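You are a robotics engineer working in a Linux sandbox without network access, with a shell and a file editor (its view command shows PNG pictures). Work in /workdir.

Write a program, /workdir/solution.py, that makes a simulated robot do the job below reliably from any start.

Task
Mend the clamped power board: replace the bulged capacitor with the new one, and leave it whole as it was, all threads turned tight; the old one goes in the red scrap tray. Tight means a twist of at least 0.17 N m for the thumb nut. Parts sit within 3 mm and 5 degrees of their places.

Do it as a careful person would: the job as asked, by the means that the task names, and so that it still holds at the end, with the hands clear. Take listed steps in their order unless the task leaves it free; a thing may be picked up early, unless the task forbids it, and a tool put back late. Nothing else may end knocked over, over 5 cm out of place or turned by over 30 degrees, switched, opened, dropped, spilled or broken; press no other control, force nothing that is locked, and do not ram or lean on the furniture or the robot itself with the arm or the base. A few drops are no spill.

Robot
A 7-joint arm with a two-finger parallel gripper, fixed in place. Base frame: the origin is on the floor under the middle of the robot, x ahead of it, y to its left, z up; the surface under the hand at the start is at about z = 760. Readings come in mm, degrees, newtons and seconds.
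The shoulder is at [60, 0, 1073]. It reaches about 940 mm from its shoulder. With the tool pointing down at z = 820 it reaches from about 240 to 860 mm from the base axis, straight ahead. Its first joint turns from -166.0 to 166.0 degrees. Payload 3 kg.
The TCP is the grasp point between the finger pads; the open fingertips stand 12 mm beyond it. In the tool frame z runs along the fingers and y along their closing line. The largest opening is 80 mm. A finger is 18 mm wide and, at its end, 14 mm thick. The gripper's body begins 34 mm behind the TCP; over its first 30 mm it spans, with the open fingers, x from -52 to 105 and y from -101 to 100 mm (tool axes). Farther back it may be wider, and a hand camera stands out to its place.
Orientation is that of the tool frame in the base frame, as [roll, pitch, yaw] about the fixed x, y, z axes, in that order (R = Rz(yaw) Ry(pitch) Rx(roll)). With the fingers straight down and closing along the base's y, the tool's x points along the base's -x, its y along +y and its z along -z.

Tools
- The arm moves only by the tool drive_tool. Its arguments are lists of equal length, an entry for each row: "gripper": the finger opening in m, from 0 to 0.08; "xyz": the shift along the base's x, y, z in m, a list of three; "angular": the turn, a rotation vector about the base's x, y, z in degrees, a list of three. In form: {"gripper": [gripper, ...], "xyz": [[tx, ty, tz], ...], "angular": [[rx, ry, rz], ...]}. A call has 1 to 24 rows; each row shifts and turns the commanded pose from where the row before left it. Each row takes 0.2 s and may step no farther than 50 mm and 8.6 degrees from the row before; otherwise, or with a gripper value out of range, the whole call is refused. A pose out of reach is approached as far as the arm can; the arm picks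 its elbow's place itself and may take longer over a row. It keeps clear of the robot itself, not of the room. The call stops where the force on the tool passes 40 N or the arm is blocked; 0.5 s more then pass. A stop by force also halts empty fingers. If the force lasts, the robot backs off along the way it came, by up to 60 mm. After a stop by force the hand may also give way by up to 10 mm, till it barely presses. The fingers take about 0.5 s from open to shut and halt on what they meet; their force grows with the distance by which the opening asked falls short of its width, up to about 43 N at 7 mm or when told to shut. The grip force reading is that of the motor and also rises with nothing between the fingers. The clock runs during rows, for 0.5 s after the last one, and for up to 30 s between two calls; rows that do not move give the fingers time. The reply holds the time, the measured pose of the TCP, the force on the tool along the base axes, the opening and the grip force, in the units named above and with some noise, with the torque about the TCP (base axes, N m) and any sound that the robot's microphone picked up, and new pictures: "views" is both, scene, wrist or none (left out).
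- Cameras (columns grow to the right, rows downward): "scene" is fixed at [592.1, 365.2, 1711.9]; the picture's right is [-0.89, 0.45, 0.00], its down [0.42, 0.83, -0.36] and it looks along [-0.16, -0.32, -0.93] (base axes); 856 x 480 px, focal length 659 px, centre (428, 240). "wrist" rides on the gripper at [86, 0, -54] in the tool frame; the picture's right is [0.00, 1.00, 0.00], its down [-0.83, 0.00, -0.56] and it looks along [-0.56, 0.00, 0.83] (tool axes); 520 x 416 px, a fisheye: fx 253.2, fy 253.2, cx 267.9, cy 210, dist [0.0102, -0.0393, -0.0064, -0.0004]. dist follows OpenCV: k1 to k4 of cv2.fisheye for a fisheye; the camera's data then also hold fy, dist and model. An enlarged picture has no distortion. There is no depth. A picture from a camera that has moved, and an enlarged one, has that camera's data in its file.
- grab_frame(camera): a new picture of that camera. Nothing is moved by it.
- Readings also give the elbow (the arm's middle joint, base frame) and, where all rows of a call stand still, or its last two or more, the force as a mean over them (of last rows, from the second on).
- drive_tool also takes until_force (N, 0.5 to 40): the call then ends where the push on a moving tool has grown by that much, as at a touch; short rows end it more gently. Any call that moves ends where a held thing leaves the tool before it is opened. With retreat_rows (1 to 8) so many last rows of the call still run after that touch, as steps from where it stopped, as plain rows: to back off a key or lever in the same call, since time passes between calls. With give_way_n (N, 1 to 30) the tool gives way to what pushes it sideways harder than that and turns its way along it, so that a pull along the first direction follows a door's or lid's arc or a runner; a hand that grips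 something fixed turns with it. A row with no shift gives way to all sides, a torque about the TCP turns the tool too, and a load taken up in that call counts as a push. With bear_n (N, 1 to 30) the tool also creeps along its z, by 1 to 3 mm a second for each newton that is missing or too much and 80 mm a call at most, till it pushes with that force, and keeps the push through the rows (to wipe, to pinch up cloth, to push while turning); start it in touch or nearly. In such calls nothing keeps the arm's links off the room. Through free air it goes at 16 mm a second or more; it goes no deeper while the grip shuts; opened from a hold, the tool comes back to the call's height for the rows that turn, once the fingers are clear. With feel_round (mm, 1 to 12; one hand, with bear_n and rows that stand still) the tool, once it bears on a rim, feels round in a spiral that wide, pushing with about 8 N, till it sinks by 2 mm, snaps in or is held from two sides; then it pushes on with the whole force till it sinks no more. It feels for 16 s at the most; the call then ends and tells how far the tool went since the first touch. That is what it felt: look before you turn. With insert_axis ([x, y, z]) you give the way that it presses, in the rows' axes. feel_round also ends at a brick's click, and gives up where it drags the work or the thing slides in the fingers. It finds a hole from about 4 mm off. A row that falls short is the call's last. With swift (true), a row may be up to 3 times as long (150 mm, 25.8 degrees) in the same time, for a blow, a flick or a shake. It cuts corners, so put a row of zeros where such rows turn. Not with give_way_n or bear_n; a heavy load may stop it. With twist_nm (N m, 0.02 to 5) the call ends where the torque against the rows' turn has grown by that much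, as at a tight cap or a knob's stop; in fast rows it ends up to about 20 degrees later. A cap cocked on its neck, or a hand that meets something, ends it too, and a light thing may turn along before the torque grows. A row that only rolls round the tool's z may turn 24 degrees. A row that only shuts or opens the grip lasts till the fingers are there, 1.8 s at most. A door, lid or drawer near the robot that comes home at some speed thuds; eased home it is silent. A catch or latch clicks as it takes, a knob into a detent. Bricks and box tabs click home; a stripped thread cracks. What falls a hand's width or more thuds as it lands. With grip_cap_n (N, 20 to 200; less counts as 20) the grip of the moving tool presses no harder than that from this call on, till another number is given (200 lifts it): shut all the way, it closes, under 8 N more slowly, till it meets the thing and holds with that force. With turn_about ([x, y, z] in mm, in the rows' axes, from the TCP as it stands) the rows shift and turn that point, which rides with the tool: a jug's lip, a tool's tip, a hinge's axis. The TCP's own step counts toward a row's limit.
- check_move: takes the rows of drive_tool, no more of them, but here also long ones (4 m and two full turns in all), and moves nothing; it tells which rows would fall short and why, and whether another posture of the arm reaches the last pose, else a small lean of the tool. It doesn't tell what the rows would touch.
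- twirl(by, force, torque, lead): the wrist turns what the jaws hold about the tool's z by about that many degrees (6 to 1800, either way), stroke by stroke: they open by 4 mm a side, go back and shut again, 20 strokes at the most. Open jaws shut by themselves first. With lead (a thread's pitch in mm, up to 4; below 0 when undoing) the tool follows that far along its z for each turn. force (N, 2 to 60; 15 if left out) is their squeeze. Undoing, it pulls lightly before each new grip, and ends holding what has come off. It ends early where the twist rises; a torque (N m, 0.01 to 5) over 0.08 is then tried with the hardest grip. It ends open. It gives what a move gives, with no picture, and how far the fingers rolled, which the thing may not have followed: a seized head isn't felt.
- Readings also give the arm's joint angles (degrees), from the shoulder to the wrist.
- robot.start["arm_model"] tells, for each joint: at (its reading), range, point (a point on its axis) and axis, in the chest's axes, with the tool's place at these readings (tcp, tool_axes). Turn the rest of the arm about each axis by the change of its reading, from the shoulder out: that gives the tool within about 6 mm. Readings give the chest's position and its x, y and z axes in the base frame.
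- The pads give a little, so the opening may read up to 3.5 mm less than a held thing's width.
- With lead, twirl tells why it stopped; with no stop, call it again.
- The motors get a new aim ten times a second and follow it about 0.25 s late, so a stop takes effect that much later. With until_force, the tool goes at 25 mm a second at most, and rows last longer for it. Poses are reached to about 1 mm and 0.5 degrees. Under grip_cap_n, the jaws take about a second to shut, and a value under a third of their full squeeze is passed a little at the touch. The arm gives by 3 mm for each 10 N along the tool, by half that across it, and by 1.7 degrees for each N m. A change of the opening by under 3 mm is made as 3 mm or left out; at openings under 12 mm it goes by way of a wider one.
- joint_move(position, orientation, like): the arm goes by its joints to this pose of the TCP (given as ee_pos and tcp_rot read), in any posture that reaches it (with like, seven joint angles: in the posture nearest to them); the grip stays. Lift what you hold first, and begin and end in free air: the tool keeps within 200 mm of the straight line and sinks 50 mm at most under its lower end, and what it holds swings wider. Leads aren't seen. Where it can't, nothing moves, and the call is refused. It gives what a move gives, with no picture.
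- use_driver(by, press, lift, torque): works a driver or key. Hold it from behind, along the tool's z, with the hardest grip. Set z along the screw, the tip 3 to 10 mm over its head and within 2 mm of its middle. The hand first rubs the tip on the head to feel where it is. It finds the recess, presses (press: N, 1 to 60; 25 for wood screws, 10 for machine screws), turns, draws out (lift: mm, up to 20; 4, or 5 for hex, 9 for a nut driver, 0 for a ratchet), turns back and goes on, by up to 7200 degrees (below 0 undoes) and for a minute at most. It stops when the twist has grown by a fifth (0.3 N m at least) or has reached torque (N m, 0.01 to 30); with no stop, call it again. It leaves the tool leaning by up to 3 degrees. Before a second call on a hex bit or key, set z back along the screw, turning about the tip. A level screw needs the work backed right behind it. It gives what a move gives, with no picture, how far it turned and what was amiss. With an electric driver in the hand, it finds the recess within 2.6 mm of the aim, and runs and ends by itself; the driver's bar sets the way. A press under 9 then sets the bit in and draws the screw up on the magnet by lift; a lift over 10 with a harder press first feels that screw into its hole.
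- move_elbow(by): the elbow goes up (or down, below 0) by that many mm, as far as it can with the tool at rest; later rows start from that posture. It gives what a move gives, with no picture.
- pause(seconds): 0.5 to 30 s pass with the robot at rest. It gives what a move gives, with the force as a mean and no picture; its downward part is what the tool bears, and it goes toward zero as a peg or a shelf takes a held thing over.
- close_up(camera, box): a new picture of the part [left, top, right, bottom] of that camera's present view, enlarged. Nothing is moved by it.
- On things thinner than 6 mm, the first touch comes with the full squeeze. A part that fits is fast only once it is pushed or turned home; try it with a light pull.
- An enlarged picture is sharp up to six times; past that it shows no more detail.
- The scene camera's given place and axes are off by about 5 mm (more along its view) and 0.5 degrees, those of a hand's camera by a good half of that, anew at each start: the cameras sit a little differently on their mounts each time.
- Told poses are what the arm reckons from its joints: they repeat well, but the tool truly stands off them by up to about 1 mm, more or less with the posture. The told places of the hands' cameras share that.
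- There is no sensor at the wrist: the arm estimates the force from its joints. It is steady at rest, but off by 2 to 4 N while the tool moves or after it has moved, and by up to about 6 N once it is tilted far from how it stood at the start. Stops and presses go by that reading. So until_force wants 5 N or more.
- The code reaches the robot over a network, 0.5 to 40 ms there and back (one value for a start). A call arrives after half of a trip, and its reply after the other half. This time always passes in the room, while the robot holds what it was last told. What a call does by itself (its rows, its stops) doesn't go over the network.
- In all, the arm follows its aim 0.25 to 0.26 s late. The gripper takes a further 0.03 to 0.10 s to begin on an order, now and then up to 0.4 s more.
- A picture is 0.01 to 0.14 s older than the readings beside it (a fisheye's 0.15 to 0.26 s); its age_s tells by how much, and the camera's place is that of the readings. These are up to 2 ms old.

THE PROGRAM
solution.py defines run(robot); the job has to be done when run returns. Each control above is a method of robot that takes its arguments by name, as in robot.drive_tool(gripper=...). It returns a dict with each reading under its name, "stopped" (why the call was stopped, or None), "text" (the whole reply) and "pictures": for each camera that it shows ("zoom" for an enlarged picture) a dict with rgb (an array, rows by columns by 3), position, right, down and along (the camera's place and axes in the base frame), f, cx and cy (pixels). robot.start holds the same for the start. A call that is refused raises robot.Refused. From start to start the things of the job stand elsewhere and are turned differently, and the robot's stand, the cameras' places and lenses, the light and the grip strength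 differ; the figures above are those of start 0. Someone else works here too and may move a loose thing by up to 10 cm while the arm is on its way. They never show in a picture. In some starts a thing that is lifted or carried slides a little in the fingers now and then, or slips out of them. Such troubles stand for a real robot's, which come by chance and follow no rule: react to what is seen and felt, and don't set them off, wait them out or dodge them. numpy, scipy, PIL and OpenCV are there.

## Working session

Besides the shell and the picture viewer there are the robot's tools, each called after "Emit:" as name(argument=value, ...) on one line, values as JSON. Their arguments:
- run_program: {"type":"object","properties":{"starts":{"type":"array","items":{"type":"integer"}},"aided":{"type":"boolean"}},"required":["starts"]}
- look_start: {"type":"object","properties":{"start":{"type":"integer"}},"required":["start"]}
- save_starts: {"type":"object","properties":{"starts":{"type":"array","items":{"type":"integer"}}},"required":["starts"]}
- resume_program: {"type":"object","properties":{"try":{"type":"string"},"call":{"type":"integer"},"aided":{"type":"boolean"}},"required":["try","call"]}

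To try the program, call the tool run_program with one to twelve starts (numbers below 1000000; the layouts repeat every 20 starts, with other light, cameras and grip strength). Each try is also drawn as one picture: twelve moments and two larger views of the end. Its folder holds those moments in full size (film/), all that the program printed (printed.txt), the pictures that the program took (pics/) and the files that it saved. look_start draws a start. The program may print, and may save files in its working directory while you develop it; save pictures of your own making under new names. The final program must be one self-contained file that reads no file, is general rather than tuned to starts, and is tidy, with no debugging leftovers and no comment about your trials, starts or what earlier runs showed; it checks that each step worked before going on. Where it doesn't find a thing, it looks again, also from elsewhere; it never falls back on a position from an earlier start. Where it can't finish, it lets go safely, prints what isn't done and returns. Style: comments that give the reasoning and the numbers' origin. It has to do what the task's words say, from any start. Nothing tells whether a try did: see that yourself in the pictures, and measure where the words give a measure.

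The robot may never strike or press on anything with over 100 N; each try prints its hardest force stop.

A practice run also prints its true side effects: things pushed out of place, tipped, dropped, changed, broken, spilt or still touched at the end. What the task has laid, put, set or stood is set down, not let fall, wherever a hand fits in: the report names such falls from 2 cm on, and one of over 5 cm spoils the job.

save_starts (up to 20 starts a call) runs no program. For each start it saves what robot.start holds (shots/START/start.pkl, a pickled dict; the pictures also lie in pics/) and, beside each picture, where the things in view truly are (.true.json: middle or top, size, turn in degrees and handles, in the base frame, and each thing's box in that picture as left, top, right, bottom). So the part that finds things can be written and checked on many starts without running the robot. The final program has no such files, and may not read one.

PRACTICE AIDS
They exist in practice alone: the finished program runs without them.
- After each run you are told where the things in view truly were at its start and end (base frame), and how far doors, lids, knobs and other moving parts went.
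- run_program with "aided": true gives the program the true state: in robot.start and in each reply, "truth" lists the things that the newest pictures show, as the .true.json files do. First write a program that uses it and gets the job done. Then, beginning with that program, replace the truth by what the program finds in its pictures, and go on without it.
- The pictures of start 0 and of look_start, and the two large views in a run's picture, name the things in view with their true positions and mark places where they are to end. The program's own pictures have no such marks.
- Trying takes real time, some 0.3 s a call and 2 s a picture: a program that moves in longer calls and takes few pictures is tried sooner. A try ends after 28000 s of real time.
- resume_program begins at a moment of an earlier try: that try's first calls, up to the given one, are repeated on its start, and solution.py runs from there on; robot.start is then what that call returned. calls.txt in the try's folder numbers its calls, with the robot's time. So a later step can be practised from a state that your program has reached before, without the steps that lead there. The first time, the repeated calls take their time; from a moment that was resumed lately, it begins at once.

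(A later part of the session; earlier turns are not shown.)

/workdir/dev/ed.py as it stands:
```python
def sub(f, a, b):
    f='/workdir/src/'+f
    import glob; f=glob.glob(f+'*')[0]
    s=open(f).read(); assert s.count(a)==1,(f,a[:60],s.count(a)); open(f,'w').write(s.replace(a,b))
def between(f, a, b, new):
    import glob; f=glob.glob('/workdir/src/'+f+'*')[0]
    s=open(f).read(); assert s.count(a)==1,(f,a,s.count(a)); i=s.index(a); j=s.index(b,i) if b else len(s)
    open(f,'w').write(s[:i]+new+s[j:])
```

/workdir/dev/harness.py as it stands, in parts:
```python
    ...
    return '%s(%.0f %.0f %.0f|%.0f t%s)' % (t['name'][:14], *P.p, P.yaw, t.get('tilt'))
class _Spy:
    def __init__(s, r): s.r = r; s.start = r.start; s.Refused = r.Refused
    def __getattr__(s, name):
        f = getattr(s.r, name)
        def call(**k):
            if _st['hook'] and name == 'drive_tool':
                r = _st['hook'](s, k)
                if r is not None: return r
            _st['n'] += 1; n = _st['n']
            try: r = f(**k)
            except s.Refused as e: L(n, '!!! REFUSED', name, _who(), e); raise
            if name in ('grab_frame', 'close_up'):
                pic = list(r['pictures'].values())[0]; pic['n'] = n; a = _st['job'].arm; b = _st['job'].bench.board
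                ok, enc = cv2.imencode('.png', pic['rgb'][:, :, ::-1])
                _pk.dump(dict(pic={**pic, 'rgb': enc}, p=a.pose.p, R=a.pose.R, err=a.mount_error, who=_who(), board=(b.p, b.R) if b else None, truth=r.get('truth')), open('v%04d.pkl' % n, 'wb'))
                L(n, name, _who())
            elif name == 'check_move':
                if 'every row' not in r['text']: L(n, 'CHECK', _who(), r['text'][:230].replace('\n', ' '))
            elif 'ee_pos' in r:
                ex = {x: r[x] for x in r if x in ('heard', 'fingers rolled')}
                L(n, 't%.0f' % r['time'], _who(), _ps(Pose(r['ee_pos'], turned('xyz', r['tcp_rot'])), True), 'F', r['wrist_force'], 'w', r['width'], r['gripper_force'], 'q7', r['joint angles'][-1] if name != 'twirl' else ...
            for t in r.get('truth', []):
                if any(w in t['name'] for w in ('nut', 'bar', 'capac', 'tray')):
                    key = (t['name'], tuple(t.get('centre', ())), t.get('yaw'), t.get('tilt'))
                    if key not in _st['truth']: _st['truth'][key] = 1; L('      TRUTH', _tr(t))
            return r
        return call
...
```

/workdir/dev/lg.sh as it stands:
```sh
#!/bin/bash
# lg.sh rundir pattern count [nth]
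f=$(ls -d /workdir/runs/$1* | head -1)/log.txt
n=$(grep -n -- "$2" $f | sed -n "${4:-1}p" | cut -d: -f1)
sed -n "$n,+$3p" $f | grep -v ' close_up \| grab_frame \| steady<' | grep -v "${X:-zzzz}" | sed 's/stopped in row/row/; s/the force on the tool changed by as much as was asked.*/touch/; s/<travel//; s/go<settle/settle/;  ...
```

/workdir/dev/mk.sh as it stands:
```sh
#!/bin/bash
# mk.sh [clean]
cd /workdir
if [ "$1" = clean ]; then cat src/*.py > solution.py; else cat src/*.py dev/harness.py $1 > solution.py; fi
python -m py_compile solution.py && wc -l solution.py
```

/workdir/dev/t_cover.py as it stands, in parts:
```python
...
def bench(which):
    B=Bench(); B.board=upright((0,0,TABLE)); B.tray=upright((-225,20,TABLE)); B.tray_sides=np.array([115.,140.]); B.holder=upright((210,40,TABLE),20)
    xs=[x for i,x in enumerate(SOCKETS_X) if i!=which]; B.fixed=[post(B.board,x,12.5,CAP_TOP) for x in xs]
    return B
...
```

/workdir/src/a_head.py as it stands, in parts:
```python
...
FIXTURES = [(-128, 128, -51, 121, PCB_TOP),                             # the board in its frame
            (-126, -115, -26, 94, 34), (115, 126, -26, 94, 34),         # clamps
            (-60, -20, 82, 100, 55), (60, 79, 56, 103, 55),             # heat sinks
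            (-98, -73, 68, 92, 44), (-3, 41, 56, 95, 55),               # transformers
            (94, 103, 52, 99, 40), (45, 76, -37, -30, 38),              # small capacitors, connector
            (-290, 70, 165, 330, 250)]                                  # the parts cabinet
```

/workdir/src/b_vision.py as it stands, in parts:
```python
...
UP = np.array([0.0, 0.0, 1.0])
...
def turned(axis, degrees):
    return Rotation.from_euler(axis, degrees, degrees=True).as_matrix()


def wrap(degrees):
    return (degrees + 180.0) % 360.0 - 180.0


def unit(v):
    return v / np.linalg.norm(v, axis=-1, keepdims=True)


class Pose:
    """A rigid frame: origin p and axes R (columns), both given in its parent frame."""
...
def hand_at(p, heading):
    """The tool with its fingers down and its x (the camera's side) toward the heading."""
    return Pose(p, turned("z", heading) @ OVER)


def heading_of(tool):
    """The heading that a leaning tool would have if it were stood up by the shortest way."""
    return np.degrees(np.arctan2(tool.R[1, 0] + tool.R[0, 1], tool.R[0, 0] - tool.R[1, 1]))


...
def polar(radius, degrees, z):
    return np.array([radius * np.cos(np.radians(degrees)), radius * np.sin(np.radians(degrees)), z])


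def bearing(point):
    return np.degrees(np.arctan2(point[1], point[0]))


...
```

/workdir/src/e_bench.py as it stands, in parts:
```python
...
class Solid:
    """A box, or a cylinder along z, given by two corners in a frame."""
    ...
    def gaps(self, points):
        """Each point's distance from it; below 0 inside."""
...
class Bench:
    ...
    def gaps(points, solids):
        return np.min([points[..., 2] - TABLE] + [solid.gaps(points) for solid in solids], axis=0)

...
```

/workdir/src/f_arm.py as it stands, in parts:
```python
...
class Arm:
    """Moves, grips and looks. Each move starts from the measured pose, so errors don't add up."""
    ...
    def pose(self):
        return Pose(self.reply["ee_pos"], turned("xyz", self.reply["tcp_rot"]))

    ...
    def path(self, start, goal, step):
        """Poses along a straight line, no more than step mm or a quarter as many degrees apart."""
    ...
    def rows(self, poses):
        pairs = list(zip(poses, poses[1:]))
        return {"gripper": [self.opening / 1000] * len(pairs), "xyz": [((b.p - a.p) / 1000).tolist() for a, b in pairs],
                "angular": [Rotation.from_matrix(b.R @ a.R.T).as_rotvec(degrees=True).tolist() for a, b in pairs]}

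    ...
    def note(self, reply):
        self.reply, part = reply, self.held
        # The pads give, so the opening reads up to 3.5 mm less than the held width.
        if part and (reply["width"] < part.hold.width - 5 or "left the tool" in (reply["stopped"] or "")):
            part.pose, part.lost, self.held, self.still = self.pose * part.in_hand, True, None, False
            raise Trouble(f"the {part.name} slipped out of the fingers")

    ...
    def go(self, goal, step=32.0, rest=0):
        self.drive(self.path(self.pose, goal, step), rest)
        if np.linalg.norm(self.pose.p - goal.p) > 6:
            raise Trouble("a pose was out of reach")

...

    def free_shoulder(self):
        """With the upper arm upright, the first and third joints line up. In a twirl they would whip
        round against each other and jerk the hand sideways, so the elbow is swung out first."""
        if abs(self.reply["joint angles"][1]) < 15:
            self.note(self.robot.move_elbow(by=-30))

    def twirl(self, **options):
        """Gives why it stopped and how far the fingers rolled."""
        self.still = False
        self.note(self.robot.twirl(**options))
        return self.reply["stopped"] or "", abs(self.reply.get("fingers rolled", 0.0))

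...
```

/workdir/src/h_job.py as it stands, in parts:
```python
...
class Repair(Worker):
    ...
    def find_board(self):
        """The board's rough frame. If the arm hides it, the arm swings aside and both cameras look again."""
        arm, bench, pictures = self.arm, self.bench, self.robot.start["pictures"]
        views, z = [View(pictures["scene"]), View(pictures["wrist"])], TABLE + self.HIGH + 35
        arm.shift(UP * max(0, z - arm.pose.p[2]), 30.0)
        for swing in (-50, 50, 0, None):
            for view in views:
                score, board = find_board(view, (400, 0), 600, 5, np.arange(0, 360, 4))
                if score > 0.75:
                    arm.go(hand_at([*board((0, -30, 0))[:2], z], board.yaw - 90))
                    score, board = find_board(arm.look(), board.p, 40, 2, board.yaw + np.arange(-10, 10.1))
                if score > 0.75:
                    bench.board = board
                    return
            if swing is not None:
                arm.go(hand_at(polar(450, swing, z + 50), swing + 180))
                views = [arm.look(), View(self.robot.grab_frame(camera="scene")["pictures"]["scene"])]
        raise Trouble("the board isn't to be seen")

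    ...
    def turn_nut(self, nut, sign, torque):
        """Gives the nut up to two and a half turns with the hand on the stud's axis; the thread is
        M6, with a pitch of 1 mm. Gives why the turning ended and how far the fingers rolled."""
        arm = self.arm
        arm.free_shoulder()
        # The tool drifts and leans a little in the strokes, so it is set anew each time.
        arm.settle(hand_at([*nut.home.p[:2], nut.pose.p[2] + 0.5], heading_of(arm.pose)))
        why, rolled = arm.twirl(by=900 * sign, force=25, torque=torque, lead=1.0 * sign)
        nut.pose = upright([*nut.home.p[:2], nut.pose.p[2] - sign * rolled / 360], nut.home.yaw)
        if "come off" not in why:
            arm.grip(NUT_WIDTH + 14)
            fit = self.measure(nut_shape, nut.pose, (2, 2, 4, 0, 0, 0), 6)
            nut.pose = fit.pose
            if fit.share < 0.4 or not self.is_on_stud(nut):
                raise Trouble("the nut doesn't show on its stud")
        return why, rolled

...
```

Emit:
run_program(starts=[12,16,17,18,19,20], aided=true)

```text
start 12: the program ran to its end; ended at 6162 s after 2540 calls; force stops 0; side effects: rc worn on the floor; rc worn was dropped, not set down; picture: runs/037_start12/film.png
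truly, at the start (base frame, mm): hold-down bar middle [481.0, 240.0, 830.0], turned -45.0 degrees; new capacitor middle [686.0, 154.0, 785.0], turned -43.0 degrees; thumb nut middle [414.0, 307.0, 841.0], turned -45.0 degrees; thumb nut middle [547.0, 174.0, 841.0], turned -45.0 degrees; bulged capacitor middle [481.0, 240.0, 806.0], turned -45.0 degrees; scrap top [336.0, 414.0, 764.0], turned -45.0 degrees; capacitor holder middle [686.0, 154.0, 768.0], turned -43.0 degrees
truly, at the end (base frame, mm): hold-down bar middle [514.0, 75.0, 764.0], turned -45.0 degrees; new capacitor middle [686.0, 154.0, 785.0], turned -43.0 degrees; thumb nut middle [350.0, 220.0, 767.0], turned -87.0 degrees; thumb nut middle [623.0, 99.0, 767.0], turned -92.0 degrees; scrap top [336.0, 414.0, 764.0], turned -45.0 degrees; capacitor holder middle [686.0, 154.0, 768.0], turned -43.0 degrees; small parts cabinet middle [576.0, 491.0, 884.0], turned 135.0 degrees
Trying again: the bulged capacitor slipped out of the fingers.
Trying again: the bulged capacitor isn't to be found.
Trying again: the bulged capacitor isn't to be found.
Trying again: the bulged capacitor isn't to be found.
Trying again: the bulged capacitor isn't to be found.
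Trying again: the bulged capacitor isn't to be found.
Stopped: the bulged capacitor isn't to be found. Not done: put the bulged capacitor in the tray; fit the new capacitor; put the bar back; tighten the first nut; tighten the second nut; see that the bulged capacitor is still in the tray.

start 16: the program ran to its end; ended at 1124 s after 562 calls; force stops 0; side effects: none; picture: runs/037_start16/film.png
truly, at the start (base frame, mm): hold-down bar middle [622.0, 170.0, 830.0], turned -45.0 degrees; new capacitor middle [857.0, 50.0, 785.0], turned -38.0 degrees; thumb nut middle [556.0, 236.0, 841.0], turned -45.0 degrees; thumb nut middle [689.0, 103.0, 841.0], turned -45.0 degrees; bulged capacitor middle [622.0, 170.0, 806.0], turned -45.0 degrees; scrap top [477.0, 343.0, 764.0], turned -45.0 degrees
truly, at the end (base frame, mm): hold-down bar middle [658.0, 6.0, 764.0], turned -45.0 degrees; new capacitor middle [858.0, 50.0, 785.0], turned 140.0 degrees; thumb nut middle [456.0, 199.0, 767.0], turned 88.0 degrees; thumb nut middle [748.0, 10.0, 767.0], turned 86.0 degrees; bulged capacitor middle [457.0, 323.0, 776.0], turned -45.0 degrees; scrap top [477.0, 343.0, 764.0], turned -45.0 degrees; capacitor holder middle [858.0, 50.0, 768.0], turned -38.0 degrees; small parts cabinet middle [718.0, 421.0, 884.0], turned 135.0 degrees
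Trying again: the thumb nut slipped out of the fingers.
Trying again: the new capacitor slipped out of the fingers.
Trying again: the capacitor's stripe isn't to be seen.
Trying again: the capacitor's stripe isn't to be seen.
Trying again: the capacitor's stripe isn't to be seen.
Trying again: the capacitor's stripe isn't to be seen.
Trying again: the capacitor's stripe isn't to be seen.
Stopped: the capacitor's stripe isn't to be seen. Not done: fit the new capacitor; put the bar back; tighten the first nut; tighten the second nut; see that the bulged capacitor is still in the tray.

start 17: the program ran to its end; ended at 5 s after 3 calls; force stops 0; side effects: none; picture: runs/037_start17/film.png
truly, at the start (base frame, mm): hold-down bar middle [220.0, 560.0, 830.0], turned 0.0 degrees; new capacitor middle [414.0, 483.0, 785.0], turned 5.0 degrees; thumb nut middle [126.0, 560.0, 841.0], turned 0.0 degrees; thumb nut middle [314.0, 560.0, 841.0], turned 0.0 degrees; bulged capacitor middle [220.0, 560.0, 806.0], turned 0.0 degrees; scrap top [-5.0, 580.0, 764.0], turned 0.0 degrees; red scrap tray middle [-5.0, 580.0, 775.0], turned 0.0 degrees
truly, at the end (base frame, mm): hold-down bar middle [220.0, 560.0, 830.0], turned 0.0 degrees; new capacitor middle [414.0, 483.0, 785.0], turned 5.0 degrees; thumb nut middle [126.0, 560.0, 841.0], turned 0.0 degrees; thumb nut middle [314.0, 560.0, 841.0], turned 0.0 degrees; bulged capacitor middle [220.0, 560.0, 806.0], turned 0.0 degrees; scrap top [-5.0, 580.0, 764.0], turned 0.0 degrees; red scrap tray middle [-5.0, 580.0, 775.0], turned 0.0 degrees
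Stopped: a pose was out of reach. Not done: take off the first nut; take off the second nut; lift off the bar; put the bulged capacitor in the tray; fit the new capacitor; put the bar back; tighten the first nut; tighten the second nut; see that the bulged capacitor is still in the tray.

start 18: the program ran to its end; ended at 1276 s after 473 calls; force stops 0; side effects: none; picture: runs/037_start18/film.png
truly, at the start (base frame, mm): hold-down bar middle [410.0, 240.0, 830.0], turned -45.0 degrees; new capacitor middle [485.0, 66.0, 785.0], turned -59.0 degrees; thumb nut middle [344.0, 307.0, 841.0], turned -45.0 degrees; thumb nut middle [477.0, 174.0, 841.0], turned -45.0 degrees; bulged capacitor middle [410.0, 240.0, 806.0], turned -45.0 degrees; scrap top [265.0, 414.0, 764.0], turned -45.0 degrees; capacitor holder middle [485.0, 66.0, 768.0], turned -59.0 degrees
truly, at the end (base frame, mm): hold-down bar middle [410.0, 240.0, 830.0], turned -45.0 degrees; new capacitor middle [410.0, 241.0, 806.0], turned -45.0 degrees; thumb nut middle [344.0, 307.0, 841.0], turned 105.0 degrees; thumb nut middle [477.0, 174.0, 841.0], turned -85.0 degrees; bulged capacitor middle [268.0, 415.0, 776.0], turned 134.0 degrees; scrap top [265.0, 414.0, 764.0], turned -45.0 degrees; red scrap tray middle [265.0, 414.0, 775.0], turned -45.0 degrees; small parts cabinet middle [506.0, 491.0, 884.0], turned 135.0 degrees
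Trying again: the thumb nut slipped out of the fingers.
Trying again: the bulged capacitor slipped out of the fingers.
Trying again: the bar slipped out of the fingers.
The board is mended.

start 19: the program ran to its end; ended at 772 s after 323 calls; force stops 0; side effects: none; picture: runs/037_start19/film.png
truly, at the start (base frame, mm): hold-down bar middle [460.0, -270.0, 830.0], turned -90.0 degrees; new capacitor middle [496.0, -473.0, 785.0], turned -91.0 degrees; thumb nut middle [460.0, -176.0, 841.0], turned -90.0 degrees; thumb nut middle [460.0, -364.0, 841.0], turned -90.0 degrees; bulged capacitor middle [460.0, -270.0, 806.0], turned -90.0 degrees; scrap top [480.0, -45.0, 764.0], turned -90.0 degrees; red scrap tray middle [480.0, -45.0, 775.0], turned -90.0 degrees
truly, at the end (base frame, mm): hold-down bar middle [375.0, -394.0, 764.0], turned -90.0 degrees; new capacitor middle [366.0, -231.0, 772.0], turned -45.0 degrees; thumb nut middle [361.0, -171.0, 767.0], turned -143.0 degrees; bulged capacitor middle [459.0, -43.0, 776.0], turned -90.0 degrees; scrap top [480.0, -45.0, 764.0], turned -90.0 degrees; red scrap tray middle [480.0, -45.0, 775.0], turned -90.0 degrees; capacitor holder middle [496.0, -473.0, 768.0], turned -91.0 degrees; small parts cabinet middle [705.0, -160.0, 884.0], turned 90.0 degrees
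Trying again: the thumb nut slipped out of the fingers.
Trying again: the bar slipped out of the fingers.
Trying again: the new capacitor slipped out of the fingers.
Trying again: a pose was out of reach.
Trying again: the hand can't get there.
Trying again: the hand can't get there.
Trying again: the hand can't get there.
Trying again: the hand can't get there.
Trying again: the hand can't get there.
Stopped: the hand can't get there. Not done: fit the new capacitor; put the bar back; tighten the first nut; tighten the second nut; see that the bulged capacitor is still in the tray.

start 20: the program ran to its end; ended at 1770 s after 904 calls; force stops 0; side effects: none; picture: runs/037_start20/film.png
truly, at the start (base frame, mm): hold-down bar middle [552.0, 99.0, 830.0], turned -45.0 degrees; new capacitor middle [749.0, 28.0, 785.0], turned -72.0 degrees; thumb nut middle [485.0, 165.0, 841.0], turned -45.0 degrees; thumb nut middle [618.0, 33.0, 841.0], turned -45.0 degrees; bulged capacitor middle [552.0, 99.0, 806.0], turned -45.0 degrees; scrap top [407.0, 272.0, 764.0], turned -45.0 degrees; small drawer marked SALVAGE middle [573.0, 434.0, 967.0], slid to 0.0 (shut 0.0, open 110.0); small drawer marked FEET middle [652.0, 355.0, 967.0], slid to 0.0 (shut 0.0, open 110.0); red scrap tray middle [407.0, 272.0, 775.0], turned -45.0 degrees; small parts cabinet middle [647.0, 350.0, 884.0], turned 135.0 degrees; small drawer marked RESISTORS middle [731.0, 276.0, 967.0], slid to 0.0 (shut 0.0, open 110.0)
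truly, at the end (base frame, mm): hold-down bar middle [556.0, -39.0, 764.0], turned -45.0 degrees; new capacitor middle [552.0, 99.0, 806.0], turned -45.0 degrees; thumb nut middle [343.0, 174.0, 767.0], turned -91.0 degrees; thumb nut middle [691.0, -44.0, 767.0], turned -91.0 degrees; bulged capacitor middle [410.0, 275.0, 776.0], turned -42.0 degrees; scrap top [407.0, 272.0, 764.0], turned -45.0 degrees; capacitor holder middle [749.0, 28.0, 768.0], turned -72.0 degrees; small drawer marked RESISTORS middle [736.0, 283.0, 967.0], slid to 0.0 (shut 0.0, open 110.0); small drawer marked FEET middle [655.0, 360.0, 967.0], slid to 0.0 (shut 0.0, open 110.0)
truly, parts that move: small drawer marked SALVAGE slides from 0 (shut) to 110 (open) mm: 0 at the start, 0 to 0 on the way, 0 at the end; small drawer marked FEET slides from 0 (shut) to 110 (open) mm: 0 at the start, 0 to 0 on the way, 0 at the end; small drawer marked RESISTORS slides from 0 (shut) to 110 (open) mm: 0 at the start, 0 to 0 on the way, 0 at the end
Trying again: the bulged capacitor slipped out of the fingers.
Trying again: the arm was stopped (stopped in row 3: the arm was blocked (forearm on something outside); the commanded pose is now the measured one).
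Trying again: the bar slipped out of the fingers.
Trying again: the bar slipped out of the fingers.
Trying again: the bar slipped out of the fingers.
Stopped: the bar doesn't get to its place. Not done: put the bar back; tighten the first nut; tighten the second nut; see that the bulged capacitor is still in the tray.
```

```bash
cd /workdir && cat runs/037_start17/log.txt | cut -c1-200; python - <<'EOF'
import pickle
d=pickle.load(open('/workdir/shots/17/start.pkl','rb')); print(d['ee_pos'],d['tcp_rot'],d['joint angles'], d['arm_model']['point'][0])
EOF
echo; grep -n "forearm" runs/037_start20/log.txt | cut -c1-220; X="TRUTH" dev/lg.sh 037_start20 "INJECT" 40 | cut -c1-190 | tail -24
```

```text
1 t1 shift<find_board<survey (-158.5 372.8 1114.3|-179.9 r0.1 p-0.2) F [0.0, 0.0, 0.0] w 80.2 0.0 q7 93.3  
      TRUTH hold-down bar(220 560 830|0 t0)
      TRUTH new capacitor(414 483 785|5 t0)
      TRUTH thumb nut(126 560 841|0 t0)
      TRUTH thumb nut(314 560 841|0 t0)
      TRUTH bulged capacit(220 560 806|0 t0)
      TRUTH red scrap tray(-5 580 775|0 t0)
2 t4 go<find_board<survey (-76.1 409.3 1102.1|-160.2 r0.2 p-0.1) F [-1.4, -0.4, 0.3] w 80.2 0.0 q7 35.6  
!!! TROUBLE a pose was out of reach
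3 t5 shift<let_go (-76.3 409.2 1102.2|-160.4 r0.2 p0.0) F [-1.3, -0.3, 0.1] w 80.2 0.1 q7 35.7  
mount [0. 0. 0. 0. 0. 0.] board None spot None cpu 1.210097744
[-158.4, 372.9, 1114.3] [-179.9, -0.2, 180.0] [56.4, -39.9, 53.1, 133.2, 32.2, 75.9, 93.3] [60.0, 0.0, 0.0]

270:227 t634 go<settle<take<fetch<plug_in (190.9 90.1 69.1|-27.1 r0.6 p-0.0) F [0.8, -1.8, 0.4] w 33.7 0.0 q7 -132.0  stopped in row 3: the arm was blocked (forearm on something outside); the commanded pose is now the me
271:!!! TROUBLE the arm was stopped (stopped in row 3: the arm was blocked (forearm on something outside); the commanded pose is now the measured one)
INJECT drop bar (77.2 -34.8 115.0|-179.9 r0.0 p-0.3) w 0.0
!!! TROUBLE the bar slipped out of the fingers
298 t715 go<view_from<face<recognise<find (82.6 -35.3 112.7|-90.1 r-0.1 p-0.3) F [-0.4, -1.2, 0.9] w 60.2 0.0 q7 -77.7  
302 t725 go<view_from<recognise<find (46.2 -56.5 111.5|-10.1 r0.1 p0.0) F [0.4, -0.5, 1.8] w 60.2 0.1 q7 -146.7  
306 t732 go<view_from<recognise<find (45.8 -56.1 111.5|159.8 r-0.2 p0.3) F [-0.1, -0.2, 2.1] w 60.2 0.1 q7 24.7  
      FIT  bar_shape [300, 304, 308] (27.5 -67.1 53.4|tilt 90 z->-89.6 x->0.4) d [2.66 2.87 0.  ] hand [ 13.85  16.84 -58.05] 0.49 {'end': 0.38, 'side': 0.54}
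    >> recognise bar at (82.8 -34.8 38.0|-0.0 r0.0 p0.0) -> None cpu 16.5
310 t746 go<places_to_search<find (0.2 -14.2 279.6|-90.0 r0.2 p-0.5) F [-0.4, -1.1, 0.5] w 20.1 0.1 q7 -60.8  
311 t747 settle<places_to_search<find (0.0 -15.9 279.6|-90.2 r0.3 p0.2) F [1.0, -1.2, 0.0] w 20.1 0.1 q7 -61.1  
312 t749 settle<places_to_search<find (-0.7 -15.0 279.6|-90.2 r0.2 p-0.5) F [0.9, -0.7, 0.5] w 20.1 0.1 q7 -60.6  
313 t750 settle<places_to_search<find (0.3 -14.5 279.7|-90.2 r0.2 p-0.5) F [0.4, 0.1, 0.3] w 20.1 0.0 q7 -60.6  
316 t760 go<view_from<face<recognise<find (106.6 -77.8 111.1|-90.0 r-0.1 p0.4) F [0.6, -0.3, 2.5] w 60.2 0.1 q7 -80.4  
320 t768 go<view_from<recognise<find (109.6 -79.3 112.2|-9.9 r0.1 p-0.1) F [0.1, -0.5, -0.2] w 60.2 0.0 q7 -150.6  
324 t774 go<view_from<recognise<find (109.8 -79.2 111.9|160.0 r-0.3 p0.2) F [0.9, 0.0, -0.5] w 60.2 0.0 q7 20.1  
      FIT  bar_shape [318, 322, 326] (109.2 -79.0 8.1|-179.6 r-0.1 p0.1) d [-0.02  0.06  3.81] hand [   1.01    0.63 -103.85] 1.00 {'end': 1.0, 'hole': 0.99, 'side': 1.0}
    >> recognise bar at (106.2 -77.6 8.0|-179.9 r0.0 p0.0) -> (109.2 -79.0 8.1|-179.6 r-0.1 p0.1) cpu 12.7
    >> find bar (109.2 -79.0 8.2|0.4 r0.1 p-0.1) mid [109.21 -78.96   4.24] cpu 38.0
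    >> tip_over False cpu 0.0
328 t788 go<take<fetch<lay_bar (155.2 -78.9 114.7|-179.8 r0.2 p-15.0) F [-0.9, -0.2, -0.1] w 40.1 0.1 q7 1.2  
329 t792 feel<take<fetch<lay_bar (155.5 -79.0 46.3|-180.0 r0.2 p-14.9) F [0.6, -0.9, 1.2] w 40.1 0.0 q7 -1.6  
      FIT  bar_shape [331] (108.5 -79.4 8.3|0.4 r0.1 p-0.2) d [2.19 0.2  0.09] hand [ 35.7    0.2  -48.75] 0.66 {'end': 0.5, 'hole': 0.5, 'side': 0.88}
      FIT  bar_shape [331] (108.4 -79.4 8.3|0.5 r0.1 p-0.2) d [2.13 0.23 0.07] hand [ 35.75   0.22 -48.79] 0.66 {'end': 0.5, 'hole': 0.5, 'side': 0.88}
334 t795 settle<take<fetch<lay_bar (153.3 -79.5 43.3|-179.4 r-0.2 p-15.2) F [0.0, -1.6, 0.5] w 22.1 0.0 q7 -2.4  
```

```bash
cd /workdir && grep -c move_elbow runs/037_start20/calls.txt; grep -n "free_shoulder" runs/037_start20/log.txt | cut -c1-140| head; grep "twirl" runs/037_start20/log.txt | grep -o "q7.*\]" | sed -n '1p;$p'; sed -n '255,274p' runs/037_start20/log.txt | cut -c1-170; head -5 runs/037_start17/calls.txt | cut -c1-300
```

```text
1
104:90 t259 free_shoulder<turn_nut<unscrew<take_off (-93.9 0.0 103.7|-89.8 r0.1 p-0.4) F [-0.6, 0.2, -1.5] w 38.1 0.0 q7 6.3  
q7 [-34.7, 27.4, 37.2, 124.3, -28.3, 36.6, -202.9]
q7 [-49.4, 22.4, 65.8, 143.5, -39.4, 33.5, -198.9]
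215 t622 go<travel<view_from<face<is_still_at<find (185.7 86.5 111.7|-90.0 r-0.2 p-0.2) F [1.3, -0.6, 0.9] w 59.5 0.1 q7 -70.9  
216 t622 steady<look_at<is_still_at<find (185.7 86.1 111.7|-90.0 r-0.1 p-0.1) F [1.1, 0.1, -0.4] w 59.5 0.1 q7 -71.0  
217 close_up look_at<is_still_at<find
      FIT  cap_shape [217] (189.9 89.4 46.6|-0.0 r0.2 p-0.2) d [-0.07 -0.73  0.64] hand [ -3.4    4.25 -65.04] 0.75 {'disc': 1.0, 'foot': 0.17, 'rim': 0.93, 'side': 0.59}
219 t623 go<travel<view_from<find_stripe<find (190.1 89.5 111.7|-90.0 r-0.1 p-0.1) F [-0.5, -0.9, 0.9] w 59.5 0.1 q7 -70.6  
220 t624 steady<look_at<find_stripe<find (190.1 89.7 111.9|-90.0 r-0.1 p-0.1) F [-0.6, -0.9, 0.9] w 59.5 0.0 q7 -70.7  
221 close_up look_at<find_stripe<find
    >> find new capacitor (189.9 89.3 46.6|-27.3 r0.2 p-0.1) mid [189.96  89.34  26.12] cpu 0.8
    >> tip_over False cpu 0.0
223 t628 go<travel<take<fetch<plug_in (189.6 89.3 112.1|-27.1 r0.3 p-0.2) F [0.4, -1.2, 1.0] w 39.4 0.0 q7 -130.8  
224 t631 shift<feel_to<travel<take<fetch<plug_in (190.2 89.8 71.4|-27.4 r0.5 p-0.2) F [1.1, 0.9, 1.1] w 39.4 0.0 q7 -131.7  
225 t632 steady<look_at<refit<take<fetch<plug_in (190.2 89.1 70.3|-27.4 r0.6 p-0.2) F [1.0, 0.1, 0.9] w 33.7 0.1 q7 -131.8  
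226 close_up look_at<refit<take<fetch<plug_in
      FIT  keyed_cap_shape [226] (190.2 89.1 46.7|-27.3 r0.1 p-0.1) d [ 1.53 -0.37  0.03] hand [ -0.07  -0.31 -23.6 ] 0.67 {'disc': 0.93, 'foot': 0.08, 'rim': 0.52, 'side
      FIT  keyed_cap_shape [226] (190.2 89.1 46.7|-27.3 r0.1 p-0.1) d [ 1.53 -0.37  0.03] hand [ -0.07  -0.31 -23.6 ] 0.67 {'disc': 0.93, 'foot': 0.08, 'rim': 0.52, 'side
227 t634 go<settle<take<fetch<plug_in (190.9 90.1 69.1|-27.1 r0.6 p-0.0) F [0.8, -1.8, 0.4] w 33.7 0.0 q7 -132.0  stopped in row 3: the arm was blocked (forearm on someth
!!! TROUBLE the arm was stopped (stopped in row 3: the arm was blocked (forearm on something outside); the commanded pose is now the measured one)
229 t635 shift<travel<view_from<face<is_still_at<find (190.1 90.3 112.3|-27.2 r0.6 p0.0) F [1.2, -1.3, -0.5] w 59.5 0.1 q7 -131.1  
230 t637 go<travel<view_from<face<is_still_at<find (190.4 90.0 112.6|-90.1 r0.0 p0.1) F [0.9, -0.1, 0.8] w 59.5 0.0 q7 -71.1  
231 t638 steady<look_at<is_still_at<find (190.3 90.1 112.6|-89.8 r0.0 p0.1) F [0.8, 0.2, 0.9] w 59.5 0.0 q7 -71.4  
1 0.8 s drive_tool
2 4.1 s drive_tool
3 4.8 s drive_tool
```

View /workdir/runs/037_start20/film.png

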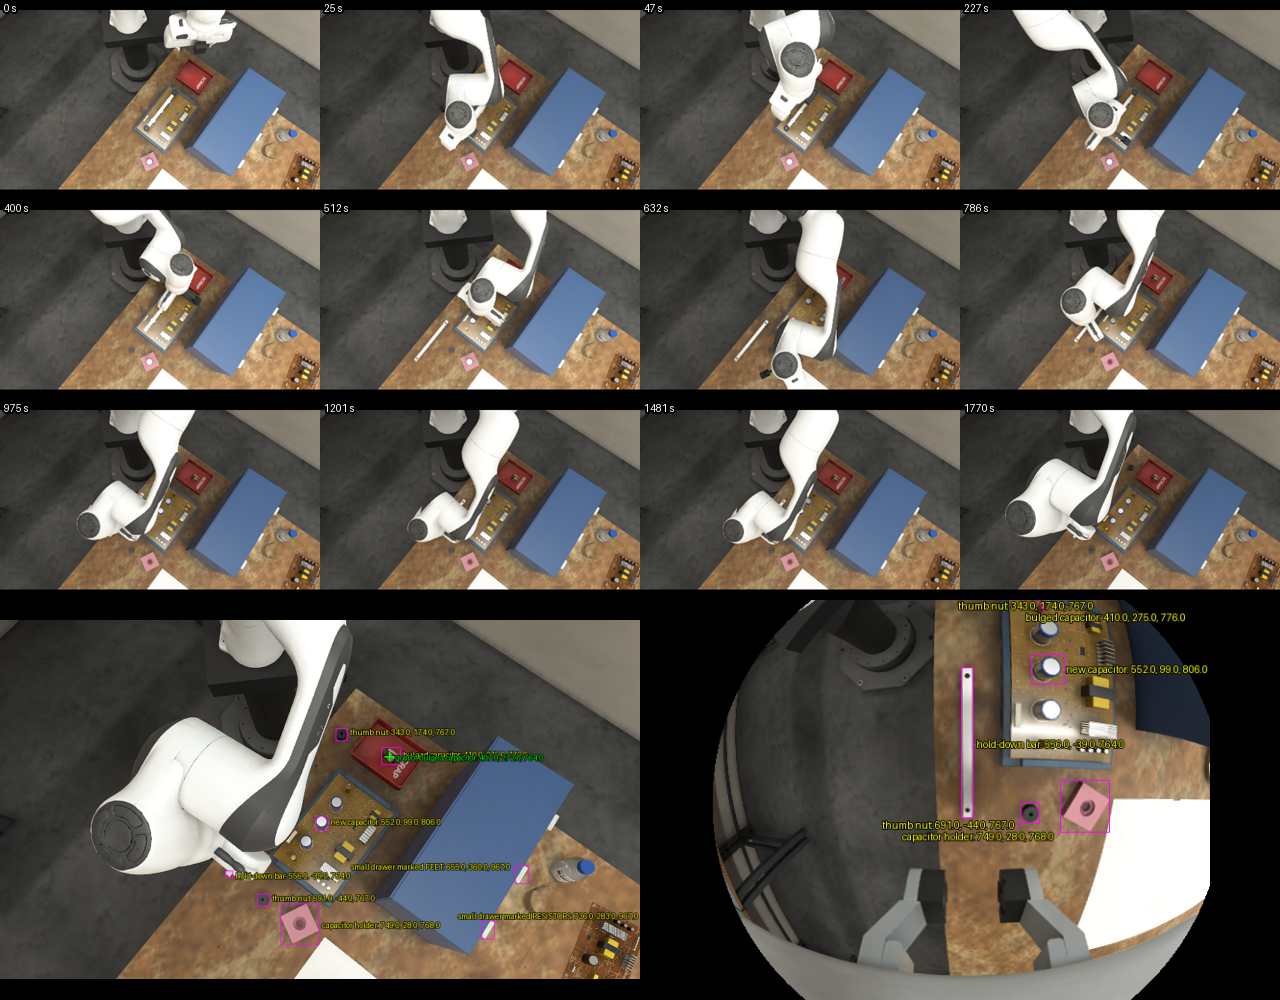

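```bash
cd /workdir && cat > dev/t.py <<'EOF'
exec(open('/workdir/dev/v.py').read())
for s in range(20):
    d=pickle.load(open('/workdir/shots/%d/start.pkl'%s,'rb')); P=Pose(d['ee_pos'],turned('xyz',d['tcp_rot'])); sh=np.array([60,0,1073.]); w=P((0,0,-210))-sh; e=np.array(d['elbow'])-sh
    print(s,np.round(d['ee_pos']),np.round(d['joint angles']),'side %.0f'%(e@unit(np.cross(UP,w))),'ez %.0f'%e[2])
EOF
python dev/t.py; cat > dev/x_exp.py <<'EOF'

def run(robot):
    a = Arm(robot); sh = np.array([60,0,1073.])
    def show(t):
        r = a.reply; w = a.pose((0,0,-210)) - sh; e = np.array(r['elbow']) - sh
        print(t, np.round(r['ee_pos']), np.round(r['joint angles']), 'side %.0f ez %.0f' % (e @ unit(np.cross(UP, w)), e[2]), r.get('stopped'))
    goal = hand_at((220, 530, 1060), -90); show('start')
    print(robot.check_move(**a.rows(a.path(a.pose, goal, 32.0)))['text'][:400])
    try: a.go(goal)
    except Trouble as t: print(t, a.reply['text'][:600])
    show('go')
    a.note(robot.move_elbow(by=300)); show('elbow'); print(a.reply['text'][:300])
    try: a.go(goal)
    except Trouble as t: print(t, a.reply['text'][:600])
    show('go')
EOF
dev/mk.sh dev/x_exp.py
```

```text
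0 [ 396.  159. 1032.] [ 24. -29.   2. 153.   1.  55.  25.] side 5 ez 317
1 [ 183.  368. 1080.] [ 70. -28.   1. 146.   1.  63.  71.] side 3 ez 317
2 [ 480.   72. 1056.] [  9. -20.   1. 142.   0.  58.  10.] side 1 ez 325
3 [ 436.  212. 1056.] [ 28. -19.   2. 141.   1.  58.  29.] side 3 ez 326
4 [ 194. -352. 1136.] [-67. -33.  -2. 141.  -1.  72. -68.] side -6 ez 310
5 [ 372. -119. 1077.] [-17. -40.  -3. 154.  -2.  65. -19.] side -14 ez 296
6 [ 490. -104. 1041.] [  2. -16. -15. 141.  -5.  55. -10.] side -24 ez 326
7 [ 466. -136. 1033.] [ -0. -19. -18. 144.  -7.  54. -13.] side -33 ez 324
8 [ 375.  112. 1125.] [ 21. -41.  -1. 148.  -1.  73.  20.] side -5 ez 293
9 [ 341.  445. 1059.] [ 58.  -3.   0. 124.   0.  59.  58.] side 0 ez 320
10 [ 467.   -6. 1075.] [ -1. -25.  -0. 143.  -0.  61.  -1.] side -1 ez 322
11 [ 444.   20. 1083.] [  3. -30.   0. 146.   0.  63.   3.] side 0 ez 316
12 [ 426.   35. 1081.] [  5. -33.   0. 149.   0.  64.   5.] side 0 ez 311
13 [ 398.  154. 1094.] [ 22. -32.   2. 147.   1.  66.  24.] side 7 ez 311
14 [ 297. -303. 1132.] [-33. -33. -16. 140.  -9.  72. -44.] side -56 ez 309
15 [ 367.  318. 1127.] [ 46. -21.   0. 132.   0.  68.  46.] side 1 ez 325
16 [ 505.  -20. 1079.] [ -1. -18.  -2. 137.  -1.  61.  -2.] side -3 ez 326
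17 [-158.  373. 1114.] [ 56. -40.  53. 133.  32.  76.  93.] side 177 ez 274
18 [ 406.  112. 1128.] [ 16. -35.   2. 144.   1.  71.  17.] side 6 ez 306
19 [ 399.   99. 1080.] [ 16. -36.   0. 151.   0.  65.  16.] side 1 ez 305
1668 solution.py
```

Emit:
run_program(starts=[17])

```text
start 17: the program ran to its end; ended at 5 s after 4 calls; force stops 0; side effects: none; picture: runs/038_start17/film.png
truly, at the start (base frame, mm): hold-down bar middle [220.0, 560.0, 830.0], turned 0.0 degrees; new capacitor middle [414.0, 483.0, 785.0], turned 5.0 degrees; thumb nut middle [126.0, 560.0, 841.0], turned 0.0 degrees; thumb nut middle [314.0, 560.0, 841.0], turned 0.0 degrees; bulged capacitor middle [220.0, 560.0, 806.0], turned 0.0 degrees; scrap top [-5.0, 580.0, 764.0], turned 0.0 degrees; red scrap tray middle [-5.0, 580.0, 775.0], turned 0.0 degrees
truly, at the end (base frame, mm): hold-down bar middle [220.0, 560.0, 830.0], turned 0.0 degrees; new capacitor middle [414.0, 483.0, 785.0], turned 5.0 degrees; thumb nut middle [126.0, 560.0, 841.0], turned 0.0 degrees; thumb nut middle [314.0, 560.0, 841.0], turned 0.0 degrees; bulged capacitor middle [220.0, 560.0, 806.0], turned 0.0 degrees; scrap top [-5.0, 580.0, 764.0], turned 0.0 degrees; red scrap tray middle [-5.0, 580.0, 775.0], turned 0.0 degrees
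start [-158.  373. 1114.] [ 56. -40.  53. 133.  32.  76.  93.] side 177 ez 274 None
would fall short: row 3, 5, 6, 7, 8, 9, 10, 11, 12, 13 (row 3: the arm would meet the robot's body; short by 11.0 mm and 2.0 degrees; another posture of the arm reaches the last pose)
a pose was out of reach time: 2.4
ee_pos: [-80.6, 405.2, 1103.1]
tcp_rot: [-179.8, -0.3, -161.4]
wrist_force: [-1.6, -0.1, 1.8]
torque: [0.02, -0.21, 0.02]
width: 80.2
gripper_force: 0.1
joint angles: [15.4, -80.2, 59.4, 130.3, 61.9, 106.2, 39.8]
elbow: [-252.0, -12.1, 1167.9]
out of reach, approached as far as the arm can: row 3 (row 3: the arm would meet the robot's body; short by 11.0 mm and 2.0 degrees)
joints allow a turn about the tool's z of: [80.0, 0.0]
chest position: [-0.0, -0.0, 1073.0]
chest axes: [[1.0, -0.0001, 0.0], [0.0001, 1.0, 0.0], [0.0, 0.0, 1.0]]
go [ -81.  405. 1103.] [ 15. -80.  59. 130.  62. 106.  40.] side 299 ez 95 None
elbow [ -81.  405. 1104.] [ 15. -80.  59. 130.  62. 106.  40.] side 299 ez 95 None
time: 3.2
ee_pos: [-80.7, 405.2, 1103.5]
tcp_rot: [-179.8, -0.1, -161.5]
wrist_force: [-1.9, 0.0, 1.1]
torque: [0.01, -0.25, 0.01]
width: 80.2
gripper_force: 0.1
joint angles: [15.4, -80.3, 59.3, 130.3, 61.8, 106.2, 39.9]
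elbow: [-252.0, -12.1, 1167.9]
out of reach, approached as far as the arm can:
a pose was out of reach time: 4.8
ee_pos: [-31.6, 425.4, 1095.3]
tcp_rot: [-179.8, -0.3, -149.7]
wrist_force: [-2.0, -0.3, 2.7]
torque: [-0.01, -0.13, -0.07]
width: 80.2
gripper_force: 0.1
joint angles: [-2.4, -96.5, 55.3, 128.7, 71.9, 121.1, 15.5]
elbow: [-256.0, 81.1, 1084.0]
out of reach, approached as far as the arm can: row 2 (row 2: the arm would meet the robot's body; short by 6.0 mm and 1.0 degrees)
joints allow a turn about the tool's z of: [100.0, 0.0]
chest position: [-0.0, -0.0, 1073.0]
chest axes: [[1.0, -0.0001, 0.0], [0.0001, 1.0, 0.0], [0.0, 0.0, 1.0]]
go [ -32.  425. 1095.] [ -2. -96.  55. 129.  72. 121.  16.] side 292 ez 11 None
```

```bash
cd /workdir && for r in runs/03[4-7]*; do echo $(basename $r) elbow-moves $(grep -c free_shoulder $r/log.txt) $(grep " twirl" $r/log.txt | grep -o "q7 \[.*\]" | sed -n '1p;$p' | tr -d '\n' | sed 's/\.[0-9]//g'); done; cat > dev/x_exp.py <<'EOF'

def run(robot):
    a = Arm(robot); sh = np.array([60,0,1073.])
    def show(t):
        r = a.reply; w = a.pose((0,0,-210)) - sh; e = np.array(r['elbow']) - sh
        print(t, r['time'], np.round(r['ee_pos']), np.round(r['joint angles']), 'side %.0f ez %.0f' % (e @ unit(np.cross(UP, w)), e[2]), r.get('stopped'), [l for l in r['text'].split('\n') if 'reach' in l or 'elbow ' in l])
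    goal = hand_at((220, 530, 1060), -90); show('start')
    for k in range(2): a.note(robot.move_elbow(by=100)); show('elbow')
    try: a.go(goal)
    except Trouble as t: print(t)
    show('go')
    for p in [(220,530,880),(414,483,880),(-5,580,880),(-5,460,880),(220,460,1040),(-60,560,1040),(220,530,880)]:
        a.go(hand_at(p,-90)); show('go')
    a.note(robot.move_elbow(by=100)); show('elbow')
EOF
dev/mk.sh dev/x_exp.py
```

```text
034_start11 elbow-moves 5 q7 [55, -55, -101, 137, -72, 57, -175]q7 [64, -26, -95, 157, -54, 32, -16]
034_start14 elbow-moves 7 q7 [-23, 7, -12, 149, 5, 22, -180]q7 [87, 27, -87, 159, 57, 32, -54]
034_start6 elbow-moves 9 q7 [13, 8, 9, 146, -3, 25, -180]q7 [-50, -26, 106, 149, 50, 33, -65]
034_start8 elbow-moves 0 q7 [74, -59, -103, 127, -72, 61, -166]q7 [90, -39, -106, 141, -60, 44, -7]
035_start100 elbow-moves 5 q7 [-34, 27, 37, 124, -27, 36, -203]q7 [-50, 26, 65, 142, -46, 33, 4]
035_start101 elbow-moves 10 q7 [31, 13, 25, 140, -12, 27, -173]q7 [-51, -7, 134, 152, 13, 22, -165]
035_start102 elbow-moves 0 q7 [-21, 34, 35, 113, -29, 40, -192]q7 [34, 19, -3, 130, 1, 30, -41]
035_start103 elbow-moves 1 q7 [-16, 27, 42, 127, -31, 36, -176]q7 [58, 17, -11, 133, 6, 29, -3]
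035_start104 elbow-moves 3 q7 [56, -50, -99, 143, -71, 53, -170]q7 [61, -35, -105, 144, -58, 41, -15]
035_start105 elbow-moves 4 q7 [-22, 22, 40, 133, -26, 32, -187]q7 [-5, 15, 43, 142, -23, 27, 17]
035_start107 elbow-moves 0 q7 [-16, 28, 37, 123, -29, 37, -183]q7 [-73, -39, 116, 129, 53, 44, -38]
035_start109 elbow-moves 4 q7 [-28, 28, 38, 122, -29, 37, -195]q7 [-15, 17, 41, 139, -24, 28, -0]
036_start10 elbow-moves 0 q7 [-22, 32, 40, 118, -33, 41, -186]q7 [46, 18, -10, 132, 6, 29, -13]
036_start12 elbow-moves 1 q7 [-21, 21, 39, 133, -26, 32, -187]q7 [-34, 32, 70, 140, -50, 40, -199]
036_start13 elbow-moves 3 q7 [-13, 17, 12, 132, -8, 30, -179]q7 [-80, -20, 106, 151, 43, 29, -42]
036_start15 elbow-moves 0 q7 [-20, 32, 38, 118, -32, 40, -186]q7 [46, 18, -9, 132, 6, 29, -14]
037_start12 elbow-moves 1 q7 [-21, 21, 39, 132, -27, 32, -186]q7 [-33, 31, 70, 140, -49, 39, -199]
037_start16 elbow-moves 0 q7 [-25, 39, 38, 105, -32, 46, -196]q7 [-28, 32, 53, 125, -40, 40, -203]
037_start17 elbow-moves 0
037_start18 elbow-moves 7 q7 [12, 8, 9, 146, -3, 24, -179]q7 [-51, -25, 106, 149, 49, 33, -68]
037_start19 elbow-moves 0 q7 [65, -60, -104, 123, -72, 63, -178]q7 [68, -53, -97, 143, -71, 56, -185]
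037_start20 elbow-moves 1 q7 [-34, 27, 37, 124, -28, 36, -202]q7 [-49, 22, 65, 143, -39, 33, -198]
1667 solution.py
```

Emit:
run_program(starts=[17], aided=true)

```text
start 17: the program crashed; ended at 6 s after 4 calls; force stops 0; side effects: none; picture: runs/039_start17/film.png
truly, at the start (base frame, mm): hold-down bar middle [220.0, 560.0, 830.0], turned 0.0 degrees; new capacitor middle [414.0, 483.0, 785.0], turned 5.0 degrees; thumb nut middle [126.0, 560.0, 841.0], turned 0.0 degrees; thumb nut middle [314.0, 560.0, 841.0], turned 0.0 degrees; bulged capacitor middle [220.0, 560.0, 806.0], turned 0.0 degrees; scrap top [-5.0, 580.0, 764.0], turned 0.0 degrees; red scrap tray middle [-5.0, 580.0, 775.0], turned 0.0 degrees
truly, at the end (base frame, mm): hold-down bar middle [220.0, 560.0, 830.0], turned 0.0 degrees; new capacitor middle [414.0, 483.0, 785.0], turned 5.0 degrees; thumb nut middle [126.0, 560.0, 841.0], turned 0.0 degrees; thumb nut middle [314.0, 560.0, 841.0], turned 0.0 degrees; bulged capacitor middle [220.0, 560.0, 806.0], turned 0.0 degrees; scrap top [-5.0, 580.0, 764.0], turned 0.0 degrees; red scrap tray middle [-5.0, 580.0, 775.0], turned 0.0 degrees
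start 0.0 [-158.  373. 1114.] [ 56. -40.  53. 133.  32.  76.  93.] side 177 ez 274 None []
elbow 0.9 [-158.  373. 1114.] [ 59. -38.  52. 133.  30.  75.  95.] side 166 ez 280 None ['out of reach, approached as far as the arm can: row 1']
elbow 1.8 [-158.  373. 1114.] [ 59. -38.  52. 133.  30.  75.  95.] side 166 ez 280 None ['out of reach, approached as far as the arm can: row 1']
a pose was out of reach
go 4.3 [ -79.  406. 1102.] [ 14. -82.  59. 130.  63. 107.  39.] side 300 ez 88 None ["out of reach, approached as far as the arm can: row 3 (row 3: the arm would meet the robot's body; short by 9.0 mm and 2.0 degrees)"]
Traceback (most recent call last):
  File "solution.py", line 1666, in run
    a.go(hand_at(p,-90)); show('go')
    ~~~~^^^^^^^^^^^^^^^^
  File "solution.py", line 807, in go
    raise Trouble("a pose was out of reach")
<run_path>.Trouble: a pose was out of reach
```

```bash
cd /workdir && python - <<'EOF'
import pickle, numpy as np
d=pickle.load(open('/workdir/shots/17/start.pkl','rb')); m=d['arm_model']
for k,v in m.items(): print(k, v)
EOF
cat > /tmp/e.py <<'EOF'
exec(open('/workdir/dev/ed.py').read())
between('f_', '    def free_shoulder(', '    def twirl(', '''    def unwind(self, goal):
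        """Goes to goal by the joints, into the posture with the elbow on top."""
        toward = bearing(goal.p - self.first_axis)
        roll = self.mid_roll + wrap(toward - heading_of(goal) + 180 - self.mid_roll)
        self.still = False
        self.note(self.robot.joint_move(position=goal.p.tolist(), like=[toward, -10, 0, 135, 0, 55, roll],
                                        orientation=Rotation.from_matrix(goal.R).as_euler("xyz", degrees=True).tolist()))

''')
sub('h_', '        arm.free_shoulder()\n', '')
sub('h_', 'TABLE + self.HIGH + 35\n', 'TABLE + self.HIGH + 65\n')
sub('h_', 'arm.go(hand_at([*board((0, -30, 0))[:2], z], board.yaw - 90))', 'arm.unwind(hand_at([*board((0, -30, 0))[:2], z], board.yaw - 90))')
sub('h_', 'arm.go(hand_at(polar(450, swing, z + 50), swing + 180))', 'arm.unwind(hand_at(polar(450, swing, z + 20), swing + 180))')
s=open('/workdir/dev/harness.py').read()
s=s.replace("class _Spy:", '''def _elbow(m, r):
    T = Pose(); pts = []
    for a, p, ax, q in zip(m['at'], m['point'], m['axis'], r['joint angles']):
        p = np.array(p); pts.append(T(p)); R = Rotation.from_rotvec(np.array(ax) * (q - a), degrees=True).as_matrix(); T = T * Pose(p - R @ p, R)
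    c = np.array(r['chest position']); pts = [p + c for p in pts]
    sh, w, e = pts[1], pts[5], np.array(r['elbow']); j = _st['job']; gap = 0
    if j and j.bench.board:
        x0, x1, y0, y1, top = FIXTURES[-1]; gap = Solid(j.bench.board, (x0, y0, 0), (x1, y1, top)).gaps(np.linspace(e, w, 20)).min()
    return 'E%+.0f g%.0f' % ((e - sh) @ unit(np.cross(UP, w - sh)), gap)
class _Spy:''')
s=s.replace("r['joint angles'], ex or '',", "r['joint angles'], _elbow(s.start['arm_model'], r), ex or '',")
open('/workdir/dev/harness.py','w').write(s)
EOF
python /tmp/e.py; dev/mk.sh
```

```text
at [56.44, -39.9, 53.09, 133.19, 32.19, 75.94, 93.26]
range [[-164.0, 164.0], [-99.0, 99.0], [-164.0, 164.0], [6.0, 174.0], [-164.0, 164.0], [-33.0, 179.0], [-209.0, 119.0]]
point [[60.0, 0.0, 0.0], [60.0, 0.0, 0.0], [-52.1, -168.9, 242.4], [-86.0, -100.8, 274.2], [-152.6, 285.4, 248.3], [-152.6, 285.4, 248.3], [-158.2, 373.1, 141.2]]
axis [[0.0, 0.0, 1.0], [-0.8333, 0.5528, 0.0], [-0.3546, -0.5346, 0.7671], [-0.8395, -0.1792, -0.5129], [-0.0574, 0.968, -0.2443], [-0.9983, -0.0581, 0.0043], [-0.0042, -0.0017, -1.0]]
slides [False, False, False, False, False, False, False]
tcp [-158.6, 372.9, 41.2]
tool_axes [[-1.0, -0.0012, 0.0042], [-0.0012, 1.0, -0.0017], [-0.0042, -0.0017, -1.0]]
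1663 solution.py
```

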